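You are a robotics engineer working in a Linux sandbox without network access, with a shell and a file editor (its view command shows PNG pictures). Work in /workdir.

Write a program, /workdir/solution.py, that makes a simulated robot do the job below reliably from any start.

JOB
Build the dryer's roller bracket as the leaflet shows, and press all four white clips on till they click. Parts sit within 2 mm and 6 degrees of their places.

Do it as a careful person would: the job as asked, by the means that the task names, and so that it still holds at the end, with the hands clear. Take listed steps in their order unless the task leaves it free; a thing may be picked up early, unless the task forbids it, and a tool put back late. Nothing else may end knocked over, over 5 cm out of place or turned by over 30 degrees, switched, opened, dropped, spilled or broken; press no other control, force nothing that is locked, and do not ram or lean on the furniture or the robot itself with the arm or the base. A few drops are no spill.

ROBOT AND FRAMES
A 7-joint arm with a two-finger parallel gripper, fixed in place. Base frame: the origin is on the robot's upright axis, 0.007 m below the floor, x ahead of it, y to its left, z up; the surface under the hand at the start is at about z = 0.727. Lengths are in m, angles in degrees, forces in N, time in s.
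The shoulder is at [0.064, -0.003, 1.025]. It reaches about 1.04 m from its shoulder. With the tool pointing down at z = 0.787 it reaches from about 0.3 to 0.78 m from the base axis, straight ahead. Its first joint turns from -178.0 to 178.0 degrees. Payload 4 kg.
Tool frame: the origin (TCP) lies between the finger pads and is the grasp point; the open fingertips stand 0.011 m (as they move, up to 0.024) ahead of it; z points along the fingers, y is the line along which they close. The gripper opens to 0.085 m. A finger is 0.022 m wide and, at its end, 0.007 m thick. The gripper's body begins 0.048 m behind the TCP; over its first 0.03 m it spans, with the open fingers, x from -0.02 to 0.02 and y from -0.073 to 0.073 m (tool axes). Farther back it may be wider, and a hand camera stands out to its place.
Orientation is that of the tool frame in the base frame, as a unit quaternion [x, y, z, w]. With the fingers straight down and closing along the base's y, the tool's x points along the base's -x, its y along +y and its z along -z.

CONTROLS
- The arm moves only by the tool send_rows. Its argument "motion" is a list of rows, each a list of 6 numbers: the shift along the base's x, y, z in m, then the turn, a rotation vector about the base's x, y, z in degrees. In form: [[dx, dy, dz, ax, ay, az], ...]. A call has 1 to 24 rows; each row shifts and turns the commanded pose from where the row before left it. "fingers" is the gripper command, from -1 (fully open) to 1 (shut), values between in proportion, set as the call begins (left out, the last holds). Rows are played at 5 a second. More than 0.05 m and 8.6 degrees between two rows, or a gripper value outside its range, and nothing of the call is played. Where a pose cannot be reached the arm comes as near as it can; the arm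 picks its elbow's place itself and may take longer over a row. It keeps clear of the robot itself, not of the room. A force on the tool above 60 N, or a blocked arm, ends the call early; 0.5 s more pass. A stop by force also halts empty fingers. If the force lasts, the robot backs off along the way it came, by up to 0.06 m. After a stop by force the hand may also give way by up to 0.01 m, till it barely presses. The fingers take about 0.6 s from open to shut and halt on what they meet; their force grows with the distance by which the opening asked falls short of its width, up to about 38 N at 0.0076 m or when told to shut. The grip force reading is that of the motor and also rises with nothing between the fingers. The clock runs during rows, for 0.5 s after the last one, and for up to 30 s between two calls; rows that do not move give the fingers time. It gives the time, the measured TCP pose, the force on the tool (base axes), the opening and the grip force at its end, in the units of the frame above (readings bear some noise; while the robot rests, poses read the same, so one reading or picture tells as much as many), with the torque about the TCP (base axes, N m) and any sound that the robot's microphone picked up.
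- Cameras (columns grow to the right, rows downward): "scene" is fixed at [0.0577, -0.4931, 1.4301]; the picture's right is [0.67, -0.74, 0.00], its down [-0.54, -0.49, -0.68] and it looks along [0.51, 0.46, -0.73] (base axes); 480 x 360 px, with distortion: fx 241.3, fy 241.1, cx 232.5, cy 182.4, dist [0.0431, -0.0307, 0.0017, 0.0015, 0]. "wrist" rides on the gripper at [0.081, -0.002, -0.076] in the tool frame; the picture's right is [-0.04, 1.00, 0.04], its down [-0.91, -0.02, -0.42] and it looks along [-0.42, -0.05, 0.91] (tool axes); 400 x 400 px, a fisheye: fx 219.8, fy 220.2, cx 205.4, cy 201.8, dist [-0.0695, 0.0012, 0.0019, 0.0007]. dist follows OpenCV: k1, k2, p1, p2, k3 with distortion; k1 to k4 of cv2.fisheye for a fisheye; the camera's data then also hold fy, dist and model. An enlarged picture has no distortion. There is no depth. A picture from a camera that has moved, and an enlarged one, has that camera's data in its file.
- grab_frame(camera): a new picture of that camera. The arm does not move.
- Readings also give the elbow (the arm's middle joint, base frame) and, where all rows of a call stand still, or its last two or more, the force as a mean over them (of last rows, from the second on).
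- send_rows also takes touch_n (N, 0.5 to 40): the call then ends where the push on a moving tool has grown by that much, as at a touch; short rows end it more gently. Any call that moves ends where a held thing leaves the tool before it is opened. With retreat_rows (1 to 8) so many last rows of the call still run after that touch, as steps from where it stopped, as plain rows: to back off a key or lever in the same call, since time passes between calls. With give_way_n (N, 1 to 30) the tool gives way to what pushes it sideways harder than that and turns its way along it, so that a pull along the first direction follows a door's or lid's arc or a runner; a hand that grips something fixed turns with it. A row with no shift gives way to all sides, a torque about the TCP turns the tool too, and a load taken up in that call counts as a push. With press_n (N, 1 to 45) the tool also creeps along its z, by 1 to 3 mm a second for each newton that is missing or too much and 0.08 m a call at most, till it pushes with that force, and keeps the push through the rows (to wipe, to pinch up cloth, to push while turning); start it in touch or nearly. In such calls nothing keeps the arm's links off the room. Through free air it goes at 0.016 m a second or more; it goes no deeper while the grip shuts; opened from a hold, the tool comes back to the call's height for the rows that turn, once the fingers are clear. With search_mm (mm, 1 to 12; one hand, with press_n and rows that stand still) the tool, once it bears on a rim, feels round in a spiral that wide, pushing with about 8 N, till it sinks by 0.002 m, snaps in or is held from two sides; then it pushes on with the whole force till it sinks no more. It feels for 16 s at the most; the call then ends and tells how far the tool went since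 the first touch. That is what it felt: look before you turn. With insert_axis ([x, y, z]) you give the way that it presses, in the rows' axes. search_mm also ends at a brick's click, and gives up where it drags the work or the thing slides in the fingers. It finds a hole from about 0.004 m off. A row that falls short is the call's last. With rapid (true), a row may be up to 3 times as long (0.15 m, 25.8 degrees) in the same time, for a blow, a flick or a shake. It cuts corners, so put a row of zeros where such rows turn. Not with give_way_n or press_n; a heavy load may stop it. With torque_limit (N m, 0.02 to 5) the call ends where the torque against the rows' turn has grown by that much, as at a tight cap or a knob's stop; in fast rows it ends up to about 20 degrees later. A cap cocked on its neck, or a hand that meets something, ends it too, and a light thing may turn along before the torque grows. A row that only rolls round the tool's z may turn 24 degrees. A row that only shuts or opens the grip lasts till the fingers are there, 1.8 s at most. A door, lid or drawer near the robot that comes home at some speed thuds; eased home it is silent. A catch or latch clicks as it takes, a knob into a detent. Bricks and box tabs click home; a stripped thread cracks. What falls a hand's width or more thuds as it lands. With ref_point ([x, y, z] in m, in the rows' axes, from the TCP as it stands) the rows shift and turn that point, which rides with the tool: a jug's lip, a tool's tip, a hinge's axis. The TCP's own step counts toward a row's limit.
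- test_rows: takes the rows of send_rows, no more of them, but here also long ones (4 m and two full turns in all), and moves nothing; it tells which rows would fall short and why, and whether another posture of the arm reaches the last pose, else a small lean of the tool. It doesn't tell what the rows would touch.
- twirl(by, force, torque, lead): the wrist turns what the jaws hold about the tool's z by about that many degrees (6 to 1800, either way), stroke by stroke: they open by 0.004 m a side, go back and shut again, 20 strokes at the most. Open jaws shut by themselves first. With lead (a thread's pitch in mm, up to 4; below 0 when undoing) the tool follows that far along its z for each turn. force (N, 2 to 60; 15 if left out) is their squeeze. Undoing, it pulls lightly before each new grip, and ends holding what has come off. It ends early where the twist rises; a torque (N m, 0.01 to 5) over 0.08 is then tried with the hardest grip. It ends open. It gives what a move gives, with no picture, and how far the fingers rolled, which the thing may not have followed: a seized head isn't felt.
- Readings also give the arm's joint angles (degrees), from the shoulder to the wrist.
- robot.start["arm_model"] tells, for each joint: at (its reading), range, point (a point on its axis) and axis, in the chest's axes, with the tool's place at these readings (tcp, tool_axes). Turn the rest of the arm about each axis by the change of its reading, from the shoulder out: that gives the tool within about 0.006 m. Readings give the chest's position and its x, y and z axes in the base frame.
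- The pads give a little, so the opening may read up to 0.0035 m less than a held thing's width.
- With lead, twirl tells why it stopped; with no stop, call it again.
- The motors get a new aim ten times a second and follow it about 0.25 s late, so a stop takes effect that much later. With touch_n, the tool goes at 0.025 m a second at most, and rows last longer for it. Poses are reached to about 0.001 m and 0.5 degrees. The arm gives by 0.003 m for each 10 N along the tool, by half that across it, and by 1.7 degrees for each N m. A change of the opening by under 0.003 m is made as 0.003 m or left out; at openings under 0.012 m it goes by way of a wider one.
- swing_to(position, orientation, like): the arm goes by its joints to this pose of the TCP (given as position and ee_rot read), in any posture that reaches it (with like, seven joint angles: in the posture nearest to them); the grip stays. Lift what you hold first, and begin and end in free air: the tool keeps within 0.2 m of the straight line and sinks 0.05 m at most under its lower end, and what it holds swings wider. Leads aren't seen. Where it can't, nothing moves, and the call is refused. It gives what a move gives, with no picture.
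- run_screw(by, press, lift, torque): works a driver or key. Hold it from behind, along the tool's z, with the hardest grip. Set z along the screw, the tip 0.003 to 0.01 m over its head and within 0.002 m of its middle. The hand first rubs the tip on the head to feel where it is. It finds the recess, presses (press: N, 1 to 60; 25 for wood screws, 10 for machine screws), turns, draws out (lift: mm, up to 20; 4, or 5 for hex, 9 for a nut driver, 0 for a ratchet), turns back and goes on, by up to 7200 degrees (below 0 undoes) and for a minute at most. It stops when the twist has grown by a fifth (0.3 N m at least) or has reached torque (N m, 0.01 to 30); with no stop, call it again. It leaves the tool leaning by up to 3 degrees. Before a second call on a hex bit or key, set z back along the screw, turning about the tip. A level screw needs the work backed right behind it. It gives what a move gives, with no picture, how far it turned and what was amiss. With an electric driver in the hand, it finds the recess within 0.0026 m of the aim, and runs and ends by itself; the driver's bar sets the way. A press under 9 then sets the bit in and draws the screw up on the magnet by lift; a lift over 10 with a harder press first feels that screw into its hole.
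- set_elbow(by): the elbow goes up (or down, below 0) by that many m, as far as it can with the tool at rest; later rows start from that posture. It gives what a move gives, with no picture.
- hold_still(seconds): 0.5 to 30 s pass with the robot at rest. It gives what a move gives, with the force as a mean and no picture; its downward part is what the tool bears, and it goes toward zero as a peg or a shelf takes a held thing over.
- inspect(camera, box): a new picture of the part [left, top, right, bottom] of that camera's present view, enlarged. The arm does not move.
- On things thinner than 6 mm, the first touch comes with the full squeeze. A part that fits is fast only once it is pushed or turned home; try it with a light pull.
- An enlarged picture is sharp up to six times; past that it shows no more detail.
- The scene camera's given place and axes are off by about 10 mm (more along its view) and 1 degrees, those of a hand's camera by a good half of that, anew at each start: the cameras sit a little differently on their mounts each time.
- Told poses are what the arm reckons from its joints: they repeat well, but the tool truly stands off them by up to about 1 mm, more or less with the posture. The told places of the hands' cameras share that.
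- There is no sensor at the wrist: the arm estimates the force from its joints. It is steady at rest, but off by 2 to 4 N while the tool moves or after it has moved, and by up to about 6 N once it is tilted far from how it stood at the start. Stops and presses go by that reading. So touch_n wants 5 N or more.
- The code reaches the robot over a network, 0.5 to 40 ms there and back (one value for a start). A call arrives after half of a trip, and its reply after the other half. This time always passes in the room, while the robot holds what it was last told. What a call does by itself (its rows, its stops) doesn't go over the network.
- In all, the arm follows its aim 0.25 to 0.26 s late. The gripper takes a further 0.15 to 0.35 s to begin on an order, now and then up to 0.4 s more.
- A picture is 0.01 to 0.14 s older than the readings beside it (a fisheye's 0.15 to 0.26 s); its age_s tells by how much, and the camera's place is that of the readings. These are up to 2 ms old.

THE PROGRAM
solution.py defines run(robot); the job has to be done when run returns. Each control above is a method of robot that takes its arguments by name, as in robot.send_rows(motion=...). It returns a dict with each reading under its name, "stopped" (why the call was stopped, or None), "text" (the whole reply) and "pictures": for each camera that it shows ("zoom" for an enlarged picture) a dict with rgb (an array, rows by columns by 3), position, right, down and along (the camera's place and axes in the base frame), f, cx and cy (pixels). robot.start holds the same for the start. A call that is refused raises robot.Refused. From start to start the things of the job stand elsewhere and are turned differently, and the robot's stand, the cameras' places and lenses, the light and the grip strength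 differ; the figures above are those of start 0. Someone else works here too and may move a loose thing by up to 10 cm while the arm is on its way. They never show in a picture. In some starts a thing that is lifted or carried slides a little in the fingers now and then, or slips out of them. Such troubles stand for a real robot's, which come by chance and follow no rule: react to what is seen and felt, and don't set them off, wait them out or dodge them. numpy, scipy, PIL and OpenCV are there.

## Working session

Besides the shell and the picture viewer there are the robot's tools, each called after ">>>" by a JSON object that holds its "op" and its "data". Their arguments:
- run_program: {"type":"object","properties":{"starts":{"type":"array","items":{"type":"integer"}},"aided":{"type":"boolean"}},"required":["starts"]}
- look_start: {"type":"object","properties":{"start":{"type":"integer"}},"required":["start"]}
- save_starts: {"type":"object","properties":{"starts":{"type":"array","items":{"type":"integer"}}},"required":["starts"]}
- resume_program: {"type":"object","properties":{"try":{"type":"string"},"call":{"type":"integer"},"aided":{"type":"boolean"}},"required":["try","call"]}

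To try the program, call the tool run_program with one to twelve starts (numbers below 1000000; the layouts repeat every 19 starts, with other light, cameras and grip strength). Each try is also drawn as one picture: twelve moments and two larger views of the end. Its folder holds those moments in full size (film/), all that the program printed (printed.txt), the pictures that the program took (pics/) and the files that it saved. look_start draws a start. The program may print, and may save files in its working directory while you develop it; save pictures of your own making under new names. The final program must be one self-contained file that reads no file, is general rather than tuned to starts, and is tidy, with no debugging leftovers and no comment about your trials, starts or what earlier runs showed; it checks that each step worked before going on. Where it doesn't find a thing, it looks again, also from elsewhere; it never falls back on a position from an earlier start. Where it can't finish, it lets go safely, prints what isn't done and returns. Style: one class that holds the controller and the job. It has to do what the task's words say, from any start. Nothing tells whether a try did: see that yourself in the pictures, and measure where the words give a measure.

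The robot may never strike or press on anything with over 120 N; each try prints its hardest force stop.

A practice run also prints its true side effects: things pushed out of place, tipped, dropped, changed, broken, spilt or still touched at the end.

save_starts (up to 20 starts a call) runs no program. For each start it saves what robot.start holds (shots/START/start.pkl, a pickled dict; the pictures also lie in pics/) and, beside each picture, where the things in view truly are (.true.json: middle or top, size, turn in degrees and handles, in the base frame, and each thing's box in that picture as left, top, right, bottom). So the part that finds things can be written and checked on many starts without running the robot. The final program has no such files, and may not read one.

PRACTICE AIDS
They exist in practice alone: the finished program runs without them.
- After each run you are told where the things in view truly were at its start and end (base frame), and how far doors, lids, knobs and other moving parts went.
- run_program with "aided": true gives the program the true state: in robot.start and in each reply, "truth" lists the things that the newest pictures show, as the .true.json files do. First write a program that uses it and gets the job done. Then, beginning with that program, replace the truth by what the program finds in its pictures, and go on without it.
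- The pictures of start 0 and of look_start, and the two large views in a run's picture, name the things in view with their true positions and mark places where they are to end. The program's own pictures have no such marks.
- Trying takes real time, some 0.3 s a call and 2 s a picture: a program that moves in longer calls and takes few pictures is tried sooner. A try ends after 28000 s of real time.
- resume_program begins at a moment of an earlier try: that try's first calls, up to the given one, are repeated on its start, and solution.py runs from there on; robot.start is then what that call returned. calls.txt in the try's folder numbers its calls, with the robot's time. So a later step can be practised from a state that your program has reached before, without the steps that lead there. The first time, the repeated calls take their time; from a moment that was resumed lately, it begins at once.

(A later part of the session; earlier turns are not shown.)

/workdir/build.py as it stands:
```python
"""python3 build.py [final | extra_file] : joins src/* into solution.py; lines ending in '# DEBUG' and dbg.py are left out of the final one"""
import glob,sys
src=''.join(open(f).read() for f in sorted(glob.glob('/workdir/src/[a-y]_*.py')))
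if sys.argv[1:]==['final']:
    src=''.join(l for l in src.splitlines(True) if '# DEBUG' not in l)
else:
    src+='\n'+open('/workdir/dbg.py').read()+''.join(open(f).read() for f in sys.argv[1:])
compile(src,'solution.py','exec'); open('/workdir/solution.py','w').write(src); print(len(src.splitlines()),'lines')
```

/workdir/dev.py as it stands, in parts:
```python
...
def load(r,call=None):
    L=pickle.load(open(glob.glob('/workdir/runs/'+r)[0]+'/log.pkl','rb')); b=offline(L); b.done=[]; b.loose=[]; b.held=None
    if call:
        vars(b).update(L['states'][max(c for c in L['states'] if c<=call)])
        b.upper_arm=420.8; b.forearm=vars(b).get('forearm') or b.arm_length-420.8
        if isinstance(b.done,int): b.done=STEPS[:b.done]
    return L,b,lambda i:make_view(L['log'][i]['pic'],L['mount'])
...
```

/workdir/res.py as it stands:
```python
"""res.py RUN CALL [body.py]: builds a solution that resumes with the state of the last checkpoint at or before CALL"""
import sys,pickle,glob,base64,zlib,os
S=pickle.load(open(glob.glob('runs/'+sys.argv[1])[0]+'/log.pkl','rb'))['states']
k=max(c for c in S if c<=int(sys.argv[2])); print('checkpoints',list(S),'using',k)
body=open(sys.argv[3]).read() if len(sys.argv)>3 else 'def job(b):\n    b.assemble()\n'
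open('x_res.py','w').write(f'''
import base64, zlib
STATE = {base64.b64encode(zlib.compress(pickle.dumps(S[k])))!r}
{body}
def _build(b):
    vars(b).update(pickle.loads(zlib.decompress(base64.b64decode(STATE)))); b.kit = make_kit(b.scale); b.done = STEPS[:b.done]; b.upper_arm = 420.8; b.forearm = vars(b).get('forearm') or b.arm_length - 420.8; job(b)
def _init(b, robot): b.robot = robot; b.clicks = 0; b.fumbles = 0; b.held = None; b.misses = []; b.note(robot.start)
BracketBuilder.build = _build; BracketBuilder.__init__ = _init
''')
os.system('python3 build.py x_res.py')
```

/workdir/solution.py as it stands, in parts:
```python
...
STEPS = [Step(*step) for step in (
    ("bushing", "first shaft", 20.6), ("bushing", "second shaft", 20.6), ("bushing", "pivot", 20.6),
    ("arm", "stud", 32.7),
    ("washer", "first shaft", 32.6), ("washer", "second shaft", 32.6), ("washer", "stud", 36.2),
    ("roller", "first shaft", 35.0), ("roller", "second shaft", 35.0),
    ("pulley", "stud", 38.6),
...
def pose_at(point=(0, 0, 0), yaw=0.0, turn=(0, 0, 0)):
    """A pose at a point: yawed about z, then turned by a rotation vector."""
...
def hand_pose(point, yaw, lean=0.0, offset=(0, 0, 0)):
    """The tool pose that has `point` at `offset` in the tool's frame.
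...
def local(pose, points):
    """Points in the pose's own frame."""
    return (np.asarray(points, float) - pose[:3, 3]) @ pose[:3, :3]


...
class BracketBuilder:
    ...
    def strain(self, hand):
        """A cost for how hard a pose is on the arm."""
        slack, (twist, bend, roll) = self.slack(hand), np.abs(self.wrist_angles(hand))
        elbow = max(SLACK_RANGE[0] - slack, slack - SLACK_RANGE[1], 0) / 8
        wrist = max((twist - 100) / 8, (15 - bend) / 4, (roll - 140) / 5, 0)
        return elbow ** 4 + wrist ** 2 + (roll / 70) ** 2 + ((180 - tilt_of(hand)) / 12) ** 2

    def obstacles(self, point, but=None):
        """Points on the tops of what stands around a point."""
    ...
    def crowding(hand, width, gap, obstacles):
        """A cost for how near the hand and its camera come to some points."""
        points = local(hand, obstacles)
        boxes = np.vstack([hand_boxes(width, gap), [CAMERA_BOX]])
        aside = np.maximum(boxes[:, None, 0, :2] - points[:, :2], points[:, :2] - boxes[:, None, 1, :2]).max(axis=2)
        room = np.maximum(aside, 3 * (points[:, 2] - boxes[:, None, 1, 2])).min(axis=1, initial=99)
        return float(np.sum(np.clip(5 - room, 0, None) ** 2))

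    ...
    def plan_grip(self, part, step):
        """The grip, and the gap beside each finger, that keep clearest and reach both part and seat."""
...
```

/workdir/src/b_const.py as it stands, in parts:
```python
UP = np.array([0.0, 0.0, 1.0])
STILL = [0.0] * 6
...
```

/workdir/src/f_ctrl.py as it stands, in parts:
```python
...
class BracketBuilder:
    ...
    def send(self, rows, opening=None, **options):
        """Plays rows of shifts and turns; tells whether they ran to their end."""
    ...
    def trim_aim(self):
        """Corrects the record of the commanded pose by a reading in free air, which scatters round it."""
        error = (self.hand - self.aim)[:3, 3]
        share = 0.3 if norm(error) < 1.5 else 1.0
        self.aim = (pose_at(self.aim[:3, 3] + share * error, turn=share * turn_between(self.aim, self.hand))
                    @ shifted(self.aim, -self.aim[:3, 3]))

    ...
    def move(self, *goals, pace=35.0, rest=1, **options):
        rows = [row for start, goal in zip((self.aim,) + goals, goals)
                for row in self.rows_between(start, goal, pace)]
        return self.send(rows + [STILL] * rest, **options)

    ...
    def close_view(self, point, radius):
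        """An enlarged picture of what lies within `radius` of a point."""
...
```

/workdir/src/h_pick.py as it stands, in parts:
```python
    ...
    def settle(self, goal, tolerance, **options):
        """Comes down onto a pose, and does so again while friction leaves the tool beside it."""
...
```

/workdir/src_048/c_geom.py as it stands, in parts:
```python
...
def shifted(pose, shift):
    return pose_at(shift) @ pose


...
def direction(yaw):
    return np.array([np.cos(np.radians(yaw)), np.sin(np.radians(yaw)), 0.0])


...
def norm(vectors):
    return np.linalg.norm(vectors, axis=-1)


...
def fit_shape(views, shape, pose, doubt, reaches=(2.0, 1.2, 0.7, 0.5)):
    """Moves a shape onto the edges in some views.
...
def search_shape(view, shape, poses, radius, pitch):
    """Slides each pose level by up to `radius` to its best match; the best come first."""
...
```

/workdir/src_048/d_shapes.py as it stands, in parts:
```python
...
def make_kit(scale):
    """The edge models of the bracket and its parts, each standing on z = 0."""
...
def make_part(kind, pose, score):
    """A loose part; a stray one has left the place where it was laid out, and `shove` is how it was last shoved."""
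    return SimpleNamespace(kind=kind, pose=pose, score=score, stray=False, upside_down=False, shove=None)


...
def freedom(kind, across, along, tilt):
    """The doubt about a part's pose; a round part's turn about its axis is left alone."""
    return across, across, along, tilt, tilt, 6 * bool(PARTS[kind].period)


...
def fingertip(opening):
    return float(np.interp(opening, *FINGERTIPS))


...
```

View /workdir/v/m.png

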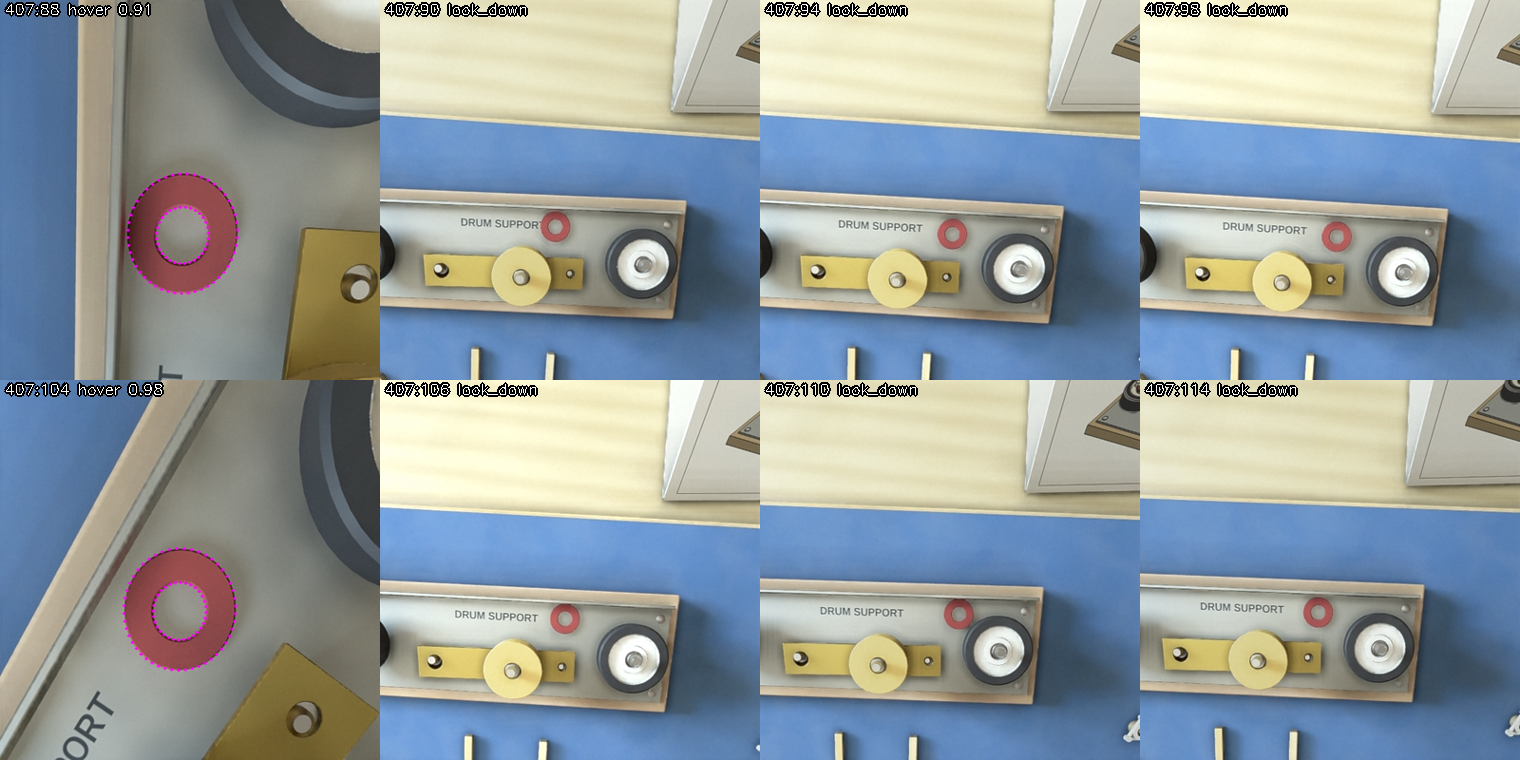

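```bash
cd /workdir && cp -r src src_057 && python3 build.py final && python3 lint.py | grep -v ^kw; awk 'length>120' solution.py; grep -n -E "DEBUG|trace|mark\(|truth|open\(" solution.py
```

```text
1805 lines
unused fn __init__
undefined {'trouble'}
undefined self. set()
```

>>> {"op": "run_program", "data": {"starts": [501,502,503,504]}}

```text
start 501: the simulator could not run this start; take another

start 502: the simulator could not run this start; take another

start 503: the simulator could not run this start; take another

start 504: the simulator could not run this start; take another
```

>>> {"op": "run_program", "data": {"starts": [505,506,507,508]}}

```text
start 505: the program ran to its end; ended at 892 s after 593 calls; force stops 0; side effects: none; picture: runs/059_start505/film.png
truly, at the start (base frame, m): dryer roller bracket middle [0.699, 0.091, 0.767], turned 111.0 degrees; bronze bushing middle [0.571, 0.341, 0.739], turned -140.0 degrees; red fiber washer middle [0.517, 0.32, 0.744], turned 98.0 degrees; black drum roller middle [0.519, 0.531, 0.738], turned 66.0 degrees; red fiber washer middle [0.511, 0.383, 0.744], turned 110.0 degrees; bronze bushing middle [0.409, 0.125, 0.728], turned -56.0 degrees; red fiber washer middle [0.563, -0.086, 0.744], turned 96.0 degrees; black drum roller middle [0.506, -0.199, 0.732], turned -113.0 degrees; red fiber washer middle [0.57, -0.148, 0.744], turned 95.0 degrees; bronze bushing middle [0.555, 0.282, 0.739], turned -122.0 degrees; idler arm middle [0.564, 0.121, 0.759], turned -84.0 degrees; red fiber washer middle [0.526, 0.251, 0.744], turned -74.0 degrees; yellow idler pulley middle [0.469, 0.041, 0.731], turned 88.0 degrees; white retaining clip middle [0.577, 0.385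, 0.744], turned -92.0 degrees; white retaining clip middle [0.636, -0.138, 0.744], turned -83.0 degrees; white retaining clip middle [0.501, 0.445, 0.744], turned -73.0 degrees
truly, at the end (base frame, m): dryer roller bracket middle [0.7, 0.091, 0.767], turned 111.0 degrees; black drum roller middle [0.656, 0.201, 0.778], turned 13.0 degrees; red fiber washer middle [0.657, 0.201, 0.79], turned 131.0 degrees; black drum roller middle [0.742, -0.019, 0.778], turned -106.0 degrees; red fiber washer middle [0.743, -0.02, 0.79], turned 118.0 degrees; idler arm middle [0.71, 0.098, 0.783], turned 111.0 degrees; yellow idler pulley middle [0.704, 0.113, 0.781], turned 95.0 degrees; white retaining clip middle [0.746, -0.022, 0.795], turned -129.0 degrees; white retaining clip middle [0.73, 0.052, 0.773], turned -9.0 degrees; white retaining clip middle [0.66, 0.199, 0.795], turned -128.0 degrees; white retaining clip middle [0.705, 0.117, 0.795], turned -8.0 degrees; dryer parts board middle [0.651, 0.129, 0.735], turned -84.0 degrees; white guest towel middle [1.071, 0.239, 0.853], its own corners [[1.033, 0.277, 0.717], [1.106, 0.097, 0.807], [1.096, 0.159, 0.749], [1.06, 0.374, 0.768]], 15% lying open

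start 506: the program ran to its end; ended at 899 s after 596 calls; force stops 0; side effects: none; picture: runs/059_start506/film.png
truly, at the start (base frame, m): dryer roller bracket middle [0.741, -0.017, 0.771], turned -99.0 degrees; bronze bushing middle [0.651, 0.236, 0.743], turned -131.0 degrees; red fiber washer middle [0.599, 0.23, 0.748], turned -98.0 degrees; black drum roller middle [0.592, 0.421, 0.746], turned 2.0 degrees; red fiber washer middle [0.604, 0.291, 0.748], turned 85.0 degrees; bronze bushing middle [0.654, 0.015, 0.743], turned 72.0 degrees; red fiber washer middle [0.552, -0.176, 0.748], turned -92.0 degrees; black drum roller middle [0.596, -0.314, 0.747], turned 28.0 degrees; red fiber washer middle [0.544, -0.237, 0.748], turned -102.0 degrees; bronze bushing middle [0.544, 0.176, 0.731], turned 17.0 degrees; idler arm middle [0.581, 0.025, 0.762], turned 91.0 degrees; red fiber washer middle [0.592, 0.162, 0.748], turned 91.0 degrees; yellow idler pulley middle [0.517, 0.039, 0.735], turned 154.0 degrees; white retaining clip middle [0.672, 0.28, 0.747], turned -122.0 degrees; white retaining clip middle [0.61, -0.242, 0.747], turned -95.0 degrees; white retaining clip middle [0.609, 0.359, 0.747], turned -67.0 degrees
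truly, at the end (base frame, m): dryer roller bracket middle [0.742, -0.017, 0.771], turned -99.0 degrees; red fiber washer middle [0.761, 0.1, 0.794], turned -124.0 degrees; black drum roller middle [0.723, -0.134, 0.782], turned -84.0 degrees; red fiber washer middle [0.723, -0.134, 0.794], turned -86.0 degrees; black drum roller middle [0.761, 0.1, 0.782], turned 78.0 degrees; idler arm middle [0.731, -0.018, 0.786], turned -99.0 degrees; yellow idler pulley middle [0.728, -0.035, 0.785], turned 148.0 degrees; white retaining clip middle [0.726, -0.134, 0.799], turned -97.0 degrees; white retaining clip middle [0.764, 0.099, 0.799], turned -99.0 degrees; white retaining clip middle [0.731, -0.035, 0.798], turned -99.0 degrees; white retaining clip middle [0.742, 0.034, 0.776], turned -99.0 degrees; dryer parts board middle [0.686, 0.014, 0.739], turned -97.0 degrees; white guest towel middle [1.121, 0.054, 0.87], its own corners [[1.124, 0.169, 0.756], [1.095, -0.047, 0.75], [1.118, -0.061, 0.784], [1.147, 0.154, 0.779]], 11% lying open; leaflet middle [0.916, -0.33, 0.858], turned -97.0 degrees

start 507: the program ran to its end; ended at 872 s after 566 calls; force stops 0; side effects: none; picture: runs/059_start507/film.png
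truly, at the start (base frame, m): dryer roller bracket middle [0.758, 0.189, 0.773], turned 114.0 degrees; bronze bushing middle [0.487, 0.381, 0.734], turned -148.0 degrees; red fiber washer middle [0.549, 0.302, 0.75], turned -72.0 degrees; black drum roller middle [0.473, 0.233, 0.739], turned 157.0 degrees; red fiber washer middle [0.544, 0.363, 0.75], turned 77.0 degrees; bronze bushing middle [0.541, 0.107, 0.745], turned 59.0 degrees; red fiber washer middle [0.579, -0.094, 0.75], turned -90.0 degrees; black drum roller middle [0.638, -0.238, 0.75], turned -26.0 degrees; red fiber washer middle [0.584, -0.155, 0.75], turned 114.0 degrees; bronze bushing middle [0.566, 0.514, 0.734], turned -30.0 degrees; idler arm middle [0.588, 0.133, 0.764], turned 86.0 degrees; red fiber washer middle [0.553, 0.235, 0.75], turned 92.0 degrees; yellow idler pulley middle [0.497, -0.055, 0.738], turned 94.0 degrees; white retaining clip middle [0.608, 0.366, 0.75], turned -79.0 degrees; white retaining clip middle [0.649, -0.147, 0.75], turned -86.0 degrees; white retaining clip middle [0.535, 0.425, 0.75], turned -92.0 degrees
truly, at the end (base frame, m): dryer roller bracket middle [0.759, 0.189, 0.773], turned 114.0 degrees; red fiber washer middle [0.711, 0.294, 0.795], turned -78.0 degrees; black drum roller middle [0.806, 0.083, 0.783], turned 136.0 degrees; red fiber washer middle [0.806, 0.084, 0.795], turned 56.0 degrees; black drum roller middle [0.711, 0.294, 0.783], turned 58.0 degrees; idler arm middle [0.767, 0.196, 0.788], turned 115.0 degrees; yellow idler pulley middle [0.761, 0.211, 0.786], turned 133.0 degrees; white retaining clip middle [0.763, 0.209, 0.799], turned -126.0 degrees; white retaining clip middle [0.79, 0.152, 0.778], turned -6.0 degrees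; white retaining clip middle [0.809, 0.082, 0.8], turned -128.0 degrees; white retaining clip middle [0.712, 0.298, 0.8], turned -6.0 degrees; dryer parts board middle [0.673, 0.113, 0.741], turned -86.0 degrees; white guest towel middle [1.09, 0.212, 0.855], its own corners [[1.058, 0.262, 0.728], [1.102, 0.081, 0.824], [1.116, 0.121, 0.748], [1.092, 0.338, 0.757]], 16% lying open

start 508: the program ran to its end; ended at 914 s after 591 calls; force stops 0; side effects: none; picture: runs/059_start508/film.png
truly, at the start (base frame, m): dryer roller bracket middle [0.7, 0.144, 0.755], turned -80.0 degrees; bronze bushing middle [0.349, 0.271, 0.717], turned 109.0 degrees; red fiber washer middle [0.53, 0.317, 0.733], turned 98.0 degrees; black drum roller middle [0.529, 0.523, 0.721], turned 54.0 degrees; red fiber washer middle [0.523, 0.377, 0.733], turned -82.0 degrees; bronze bushing middle [0.629, 0.104, 0.728], turned -2.0 degrees; red fiber washer middle [0.572, -0.074, 0.733], turned 89.0 degrees; black drum roller middle [0.657, -0.221, 0.733], turned 127.0 degrees; red fiber washer middle [0.579, -0.136, 0.733], turned 86.0 degrees; bronze bushing middle [0.465, 0.451, 0.717], turned 158.0 degrees; idler arm middle [0.574, 0.125, 0.747], turned -84.0 degrees; yellow idler pulley middle [0.477, -0.003, 0.721], turned -46.0 degrees; white retaining clip middle [0.587, 0.38, 0.733], turned -95.0 degrees; white retaining clip middle [0.642, -0.126, 0.733], turned -100.0 degrees; white retaining clip middle [0.513, 0.437, 0.733], turned -83.0 degrees; white retaining clip middle [0.582, -0.198, 0.733], turned -97.0 degrees
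truly, at the end (base frame, m): dryer roller bracket middle [0.7, 0.144, 0.755], turned -80.0 degrees; red fiber washer middle [0.72, 0.032, 0.777], turned 78.0 degrees; black drum roller middle [0.681, 0.257, 0.766], turned 14.0 degrees; red fiber washer middle [0.681, 0.257, 0.777], turned -109.0 degrees; black drum roller middle [0.72, 0.031, 0.766], turned -153.0 degrees; idler arm middle [0.689, 0.14, 0.77], turned -81.0 degrees; yellow idler pulley middle [0.691, 0.124, 0.769], turned -36.0 degrees; white retaining clip middle [0.685, 0.191, 0.76], turned -80.0 degrees; white retaining clip middle [0.723, 0.032, 0.782], turned -81.0 degrees; white retaining clip middle [0.685, 0.257, 0.782], turned -81.0 degrees; white retaining clip middle [0.695, 0.125, 0.782], turned -80.0 degrees; dryer parts board middle [0.658, 0.132, 0.724], turned -84.0 degrees
```

```bash
cd /workdir; ls -d runs/05[7-9]* runs/06* 2>/dev/null; df -h . | tail -1; free -g | head -2
```

```text
runs/057_start407
runs/059_start505
runs/059_start506
runs/059_start507
runs/059_start508
/dev/vda        252G   15G   67G  18% /
               total        used        free      shared  buff/cache   available
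Mem:               3           0           3           0           0           3
```

```bash
cd /workdir && cp solution.py final_059.txt && cat runs/059_*/printed.txt && grep -n "def load" -A12 dev.py && grep -n "bracket" src/d_shapes.py && cat > t23.py <<'E'
from dev import *
import pickle
L,b,V=load('054_start407'); S=L['states'][606]; vars(b).update(S); b.done=STEPS[:S['done']]; b.kit=make_kit(b.scale); b.fumbles=0; b.misses=[]
step=STEPS[11]
for xy in [(739.5,-27.8),(738,-6),(732.2,-24.6),(728,-25),(730,20),(728,60),(728,85),(735,85)]:
    part=make_part('washer',pose_at((*xy,755.2)),1.0); b.loose=[part]
    p=b.plan_grip(part,step); print(xy,local(b.bracket,part.pose[:3,3])[:2].round(),round(p.cost),round(p.crowding),p.way,p.gap)
    ob=b.obstacles(part.pose[:3,3],part); ob=ob[ob[:,2]>758.2]
    out=[]
    for lean in (-30,-15,0,8,15,30):
        best=min((b.crowding(part.pose@g,25.4,gap,ob)+b.strain(part.pose@g),b.crowding(part.pose@g,25.4,gap,ob),yaw,gap) for yaw in range(0,360,15) for gap in (3,) for g in [hand_pose((0,0,-.5),yaw,lean,(-10*np.sign(lean),0,fingertip(25.4)))])
        out.append((lean,round(best[0]),round(best[1]),best[2]))
    print('    ',out)
E
python3 build.py >/dev/null; python3 t23.py; python3 build.py final
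```

```text
19:def load(r,call=None):
20-    L=pickle.load(open(glob.glob('/workdir/runs/'+r)[0]+'/log.pkl','rb')); b=offline(L); b.done=[]; b.loose=[]; b.held=None
21-    if call:
22-        vars(b).update(L['states'][max(c for c in L['states'] if c<=call)])
23-        b.upper_arm=420.8; b.forearm=vars(b).get('forearm') or b.arm_length-420.8
24-        if isinstance(b.done,int): b.done=STEPS[:b.done]
25-    return L,b,lambda i:make_view(L['log'][i]['pic'],L['mount'])
26-def raw(run,mount):
27-    fl=sorted((f for f in glob.glob(f'/workdir/runs/{run}/pics/*.png') if not os.path.basename(f).startswith('000')),key=lambda f:int(os.path.basename(f).split('_')[0]))
28-    cs=[int(l.split()[0]) for l in open(f'/workdir/runs/{run}/calls.txt') if l.split()[0].isdigit() and l.split()[3] in('inspect','grab_frame')]
29-    fs=dict(zip(cs,fl))
30-    return lambda c: make_view(dict(json.load(open(fs[c][:-4]+'.json')),rgb=cv2.imread(fs[c])[...,::-1].copy()),mount), cs
39:    """The edge models of the bracket and its parts, each standing on z = 0."""
43:        bracket=joined(
(739.5, -27.8) [67. 26.] 86 66 (60, 15.0, 0) 3
     [(-30, 134, 126, 105), (-15, 64, 60, 240), (0, 57, 57, 15), (8, 51, 49, 60), (15, 63, 60, 60), (30, 135, 126, 285)]
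(738, -6) [45. 25.] 80 62 (330, 15.0, 0) 3
     [(-30, 170, 162, 270), (-15, 61, 55, 150), (0, 7, 7, 0), (8, 51, 51, 330), (15, 57, 55, 330), (30, 171, 162, 90)]
(732.2, -24.6) [63. 19.] 177 157 (300, 15.0, 0) 3
     [(-30, 158, 150, 135), (-15, 155, 151, 120), (0, 75, 75, 345), (8, 105, 104, 0), (15, 154, 151, 300), (30, 158, 150, 315)]
(728, -25) [63. 15.] 134 115 (300, 15.0, 0) 3
     [(-30, 181, 173, 135), (-15, 114, 110, 120), (0, 118, 118, 345), (8, 120, 118, 285), (15, 113, 110, 300), (30, 181, 173, 315)]
(730, 20) [19. 18.] 262 243 (0, 15.0, 0) 8
     [(-30, 468, 443, 285), (-15, 285, 261, 195), (0, 116, 116, 0), (8, 57, 56, 0), (15, 235, 234, 0), (30, 430, 403, 105)]
(728, 60) [-21.  17.] 106 88 (30, 15.0, 0) 3
     [(-30, 234, 226, 135), (-15, 89, 83, 210), (0, 34, 34, 15), (8, 40, 40, 0), (15, 84, 83, 30), (30, 132, 123, 270)]
(728, 85) [-46.  18.] 83 65 (30, 15.0, 0) 5
     [(-30, 121, 112, 210), (-15, 72, 64, 210), (0, 0, 0, 0), (8, 27, 27, 0), (15, 46, 45, 15), (30, 119, 112, 30)]
(735, 85) [-46.  25.] 78 59 (330, 15.0, 0) 3
     [(-30, 79, 71, 210), (-15, 58, 53, 150), (0, 1, 1, 0), (8, 52, 52, 330), (15, 55, 53, 330), (30, 78, 71, 30)]
1805 lines
```

```bash
cd /workdir && sed -n 1,64p src/d_shapes.py && grep -n "def free_run" -A8 src/*.py
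```

```text
# ---------------------------------------------------------------- the kit

def rectangle(half_length, near, far, z):
    corners = [(-half_length, near, z), (half_length, near, z), (half_length, far, z), (-half_length, far, z)]
    return [(corners[k - 1], corners[k]) for k in range(4)]


def upright(x, y, radius, bottom, top):
    return (x, y, bottom), (x, y, top), radius


def stepped_post(x, y, foot, shoulder, radius=5.95, tip=4.15):
    top = shoulder + TIP_LENGTH
    return dict(rims=[(x, y, radius, foot), (x, y, radius, shoulder), (x, y, tip, shoulder), (x, y, tip - 1, top)],
                walls=[upright(x, y, radius, foot, shoulder), upright(x, y, tip, shoulder, top - 1.8)],
                tubes=[(x, y, -1, radius, 0, shoulder), (x, y, -1, tip, 0, top - 1)])


def clip_drawing():
    """A hub in a triangle of rods, with a knob at each corner."""
    knobs = [14.1 * direction(90 + 120 * k) + 3 * UP for k in range(3)]
    rods = [np.linspace(knobs[k - 1], knobs[k], 9)[1:-1] for k in range(3)]
    return dict(rims=[(x, y, 2.8, z) for x, y, _ in knobs for z in (0, 6)]
                + [(0, 0, 8.4, 0.4), (0, 0, 8.4, 5.6), (0, 0, 4.3, 5.3)],
                walls=[(rod[0], rod[-1], 2.2) for rod in rods] + [upright(x, y, 2.8, 0, 6) for x, y, _ in knobs],
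                tubes=[(0, 0, 4.3, 8.4, 0.7, 5.3)] + [(x, y, -1, 2.8, 0, 6) for x, y, _ in knobs]
                + [(x, y, -1, 2.2, 1.4, 4.6) for x, y, _ in np.vstack(rods)])


def joined(*pieces):
    return {key: [item for piece in pieces for item in piece.get(key, ())]
            for key in ("rims", "walls", "lines", "tubes", "blocks")}


@cache
def make_kit(scale):
    """The edge models of the bracket and its parts, each standing on z = 0."""
    posts = {name: stepped_post(**vars(post)) for name, post in POSTS.items()}
    drawings = dict(
        posts,
        bracket=joined(
            *(post for name, post in posts.items() if name != "stud"),
            dict(rims=[(x, y, 3.9, 22) for x in (-149, 149) for y in (-36, 33)],
                 lines=rectangle(164.85, -54.8, 54.8, 16.9) + rectangle(157.8, -44.7, 43.2, 20.6)
                 + [((-157.8, 43.2, 35), (157.8, 43.2, 35))],
                 blocks=[((-158, 43.2, 0), (158, 45.5, 35))])),
        arm=joined(
            stepped_post(0, 0, 3.5, 26.8),
            dict(rims=[(-72, 0, 6.5, 3.5), (42, 0, 4, 3.5)],
                 lines=list(np.array(rectangle(70, -14, 14, 3.5)) - (17, 0, 0)),
                 blocks=[((-64, -12, 3), (36, 12, 3.5))])),
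        bushing=dict(rims=[(0, 0, 10.45, 11.7), (0, 0, 7.1, 12), (0, 0, 10.45, 0.3)],
                     walls=[upright(0, 0, 10.45, 0, 12)], tubes=[(0, 0, 6.3, 10.45, 0.3, 11.7)]),
        washer=dict(rims=[(0, 0, 13.5, 2), (0, 0, 6.4, 1.9), (0, 0, 13.5, 0.3)],
                    tubes=[(0, 0, 6.4, 13.6, 0.2, 2.1)]),
        roller=dict(rims=[(0, 0, 28.9, 20.5), (0, 0, 20.9, 22), (0, 0, 11, 22), (0, 0, 6.3, 21.3), (0, 0, 28.9, 1.4)],
                    walls=[upright(0, 0, 28.9, 1.4, 20.5)], tubes=[(0, 0, 6.3, 28.9, 1.4, 20.5)]),
        pulley=dict(rims=[(0, 0, 24.5, 19.7), (0, 0, 6.3, 19.5), (0, 0, 24.65, 1.3)],
                    walls=[upright(0, 0, 21.3, 2, 18)], tubes=[(0, 0, 6.3, 21.3, 0, 19), (0, 0, 7, 24.5, 18, 19.7)]),
        clip=clip_drawing())
    return {kind: make_shape(scale, **drawing) for kind, drawing in drawings.items()}

src/c_geom.py:70:def free_run(points, way, obstacles):
src/c_geom.py-71-    """How far some points can slide along a level way before one that is free now meets something taller."""
src/c_geom.py-72-    offsets = obstacles[:, None] - points
src/c_geom.py-73-    ahead, taller = offsets @ way, offsets[..., 2] > 0
src/c_geom.py-74-    free = ~np.any(taller & (norm(offsets[..., :2]) < 4), axis=0)
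src/c_geom.py-75-    return float(ahead[(abs(offsets @ np.cross(UP, way)) < 2) & (ahead > 0) & taller & free].min(initial=np.inf))
src/c_geom.py-76-
src/c_geom.py-77-
src/c_geom.py-78-# ---------------------------------------------------------------- pictures
```

```bash
cd /workdir && cat > body.py <<'E'
def attempt(b, part, yaw, lean, back, gap, depth, side):
    w = (7.1 if side else 27) * b.scale
    for k in range(2):
        point = np.r_[part.pose[:2, 3], LEVEL] + (-depth + (11 - abs(back)) * direction(lean)[1]) * UP
        goal = hand_pose(point, yaw, lean, (-back, side * 9.95 * b.scale, fingertip(w)))
        if k: break
        b.move(shifted(hand_pose(point, yaw, lean, (-back, 0, 24)), 22 * UP), opening=42, rest=4); b.trim_aim()
        view = b.close_view(part.pose[:3, 3], 38)
        m = search_shape(view, b.kit['washer'], [part.pose], 20, 0.4)[0]
        fit = fit_shape([view], b.kit['washer'], pose_at(np.r_[m.pose[:2, 3], LEVEL]), freedom('washer', 5, 0.01, 0))
        part.pose = pose_at(np.r_[fit.pose[:2, 3], LEVEL])
        if fit.score < 0.4: raise RuntimeError('lost')
    t = min((t for t in TRUTH[0] if 'washer' in t['name']), key=lambda t: norm(np.array(t['centre'][:2]) * 1000 - part.pose[:2, 3]), default=dict(yaw=np.nan))
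    b.move(shifted(goal, 8 * UP), opening=w + 2 * gap, rest=4)
    b.settle(goal, 0.6)
    z0, o1 = b.hand[2, 3], b.opening
    b.send([STILL] * 4, opening=max(w - 10, 0))
    o2, z1, F = b.opening, b.hand[2, 3], b.reading['ft_force']
    b.move(shifted(goal, 14 * UP), pace=5, rest=3)
    ok = b.opening > w - 3
    if ok: b.move(shifted(goal, 60 * UP), shifted(goal, 60 * UP + (30, 60, 0)), shifted(goal, 60 * UP), shifted(goal, 14 * UP), rest=3)
    b.trace('NIP', (lean, back, gap, depth), side, (yaw - t['yaw']) % 30, 'OK' if ok else 'FAIL', o1 - w, o2 - w, b.opening - w, z0 - goal[2, 3], z1 - goal[2, 3])
    b.trim_aim()
    if ok:
        d = np.r_[HOME - part.pose[:2, 3], 0]
        b.move(shifted(goal, d + 14 * UP), shifted(goal, d + (depth + 0.5) * UP), pace=8); part.pose = shifted(part.pose, d)
    b.send([STILL] * 3, opening=w + (10 if ok else 4))
    b.move(shifted(b.aim, 14 * UP))
LEVEL = 732.0; HOME = np.array([550.0, -328.0])
def job(b):
    b.aim = b.hand; b.unseen = []
    part = make_part('washer', pose_at((538.8, -352.6, LEVEL)), 1.0)
    attempt(b, part, 73, 30, 10, 8, 0.8, 0)
    for k, d in enumerate((0, 13, -9, 22, -17, 5, -25, 17, -4, 9)):
        for v in [(30, 10, 2, 0.8), (20, 9, 2, 0.8), (40, 11, 2, 0.8)]:
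            attempt(b, part, 60 + d, *v, (1, -1)[k % 2])
E
python3 res.py 048_start256 242 body.py | tail -1
```

```text
checkpoints [48, 74, 99, 124, 171, 409, 434, 459, 484, 512, 537, 562, 587, 643, 690, 740, 788] using 171
```

>>> {"op": "resume_program", "data": {"try": "048_start256", "call": 242, "aided": true}}

```text
start 256: the program ran to its end; ended at 547 s after 49 calls; force stops 0; side effects: none; picture: runs/060_start256/film.png
truly, at the start (base frame, m): dryer roller bracket middle [0.472, -0.516, 0.764], turned -123.0 degrees; bronze bushing middle [0.519, -0.152, 0.726], turned -141.0 degrees; red fiber washer middle [0.528, -0.275, 0.742], turned 32.0 degrees; black drum roller middle [0.582, -0.086, 0.731], turned 151.0 degrees; red fiber washer middle [0.572, -0.234, 0.742], turned -115.0 degrees; bronze bushing middle [0.248, -0.362, 0.726], turned 131.0 degrees; red fiber washer middle [0.244, -0.545, 0.742], turned -168.0 degrees; black drum roller middle [0.185, -0.668, 0.742], turned -69.0 degrees; red fiber washer middle [0.199, -0.586, 0.742], turned -133.0 degrees; bronze bushing middle [0.699, -0.136, 0.726], turned 29.0 degrees; idler arm middle [0.403, -0.425, 0.756], turned -137.0 degrees; red fiber washer middle [0.481, -0.32, 0.742], turned 62.0 degrees; yellow idler pulley middle [0.3, -0.478, 0.741], turned -169.0 degrees; white retaining clip middle [0.613, -0.282, 0.742], turned -144.0 degrees; white retaining clip middle [0.247, -0.628, 0.742], turned -118.0 degrees; white retaining clip middle [0.615, -0.188, 0.742], turned -128.0 degrees
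truly, at the end (base frame, m): dryer roller bracket middle [0.477, -0.52, 0.764], turned -125.0 degrees; bronze bushing middle [0.412, -0.612, 0.757], turned 165.0 degrees; red fiber washer middle [0.569, -0.274, 0.733], turned -119.0 degrees; black drum roller middle [0.582, -0.086, 0.731], turned 151.0 degrees; red fiber washer middle [0.572, -0.234, 0.742], turned -115.0 degrees; bronze bushing middle [0.543, -0.427, 0.757], turned 141.0 degrees; red fiber washer middle [0.244, -0.545, 0.742], turned -168.0 degrees; black drum roller middle [0.185, -0.668, 0.742], turned -69.0 degrees; red fiber washer middle [0.2, -0.586, 0.742], turned -133.0 degrees; idler arm middle [0.467, -0.515, 0.779], turned -125.0 degrees; red fiber washer middle [0.481, -0.32, 0.742], turned 62.0 degrees; yellow idler pulley middle [0.3, -0.478, 0.741], turned -169.0 degrees; white retaining clip middle [0.614, -0.282, 0.742], turned -144.0 degrees; white retaining clip middle [0.247, -0.628, 0.742], turned -118.0 degrees; white retaining clip middle [0.615, -0.188, 0.742], turned -128.0 degrees; white retaining clip middle [0.152, -0.626, 0.742], turned -148.0 degrees
4 RuntimeError('lost')
```

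```bash
cd /workdir && python3 build.py final; R=$(ls -d runs/06*_start256 | tail -1); grep NIP $R/log.txt | cut -d']' -f2- | sort -s -k2,2; grep -i "stopped" $R/moves.txt | grep -o "stopped in.*" | cut -c1-90
```

```text
1805 lines
 NIP (20, 9, 2, 0.8) 1 9.0 OK 4.28 -0.72 -0.72 0.94 0.94
 NIP (30, 10, 8, 0.8) 0 11.0 OK 15.74 -0.76 -0.76 -0.35 0.95
 NIP (30, 10, 2, 0.8) 1 29.0 FAIL 4.28 -6.62 -6.62 0.77 2.37
 NIP (40, 11, 2, 0.8) 1 15.0 OK 4.58 -0.72 -6.32 1.01 0.91
stopped in row 3: the held thing left the tool; the commanded pose is now the measured one
stopped in row 7: the held thing left the tool; the commanded pose is now the measured one
```

```bash
cd /workdir && cmp solution.py final_059.txt && echo same && wc -l solution.py && ls runs | tail -12
```

```text
same
1805 solution.py
054_start256
054_start305
054_start403
054_start407
055_start18
056_start403
057_start407
059_start505
059_start506
059_start507
059_start508
060_start256
```

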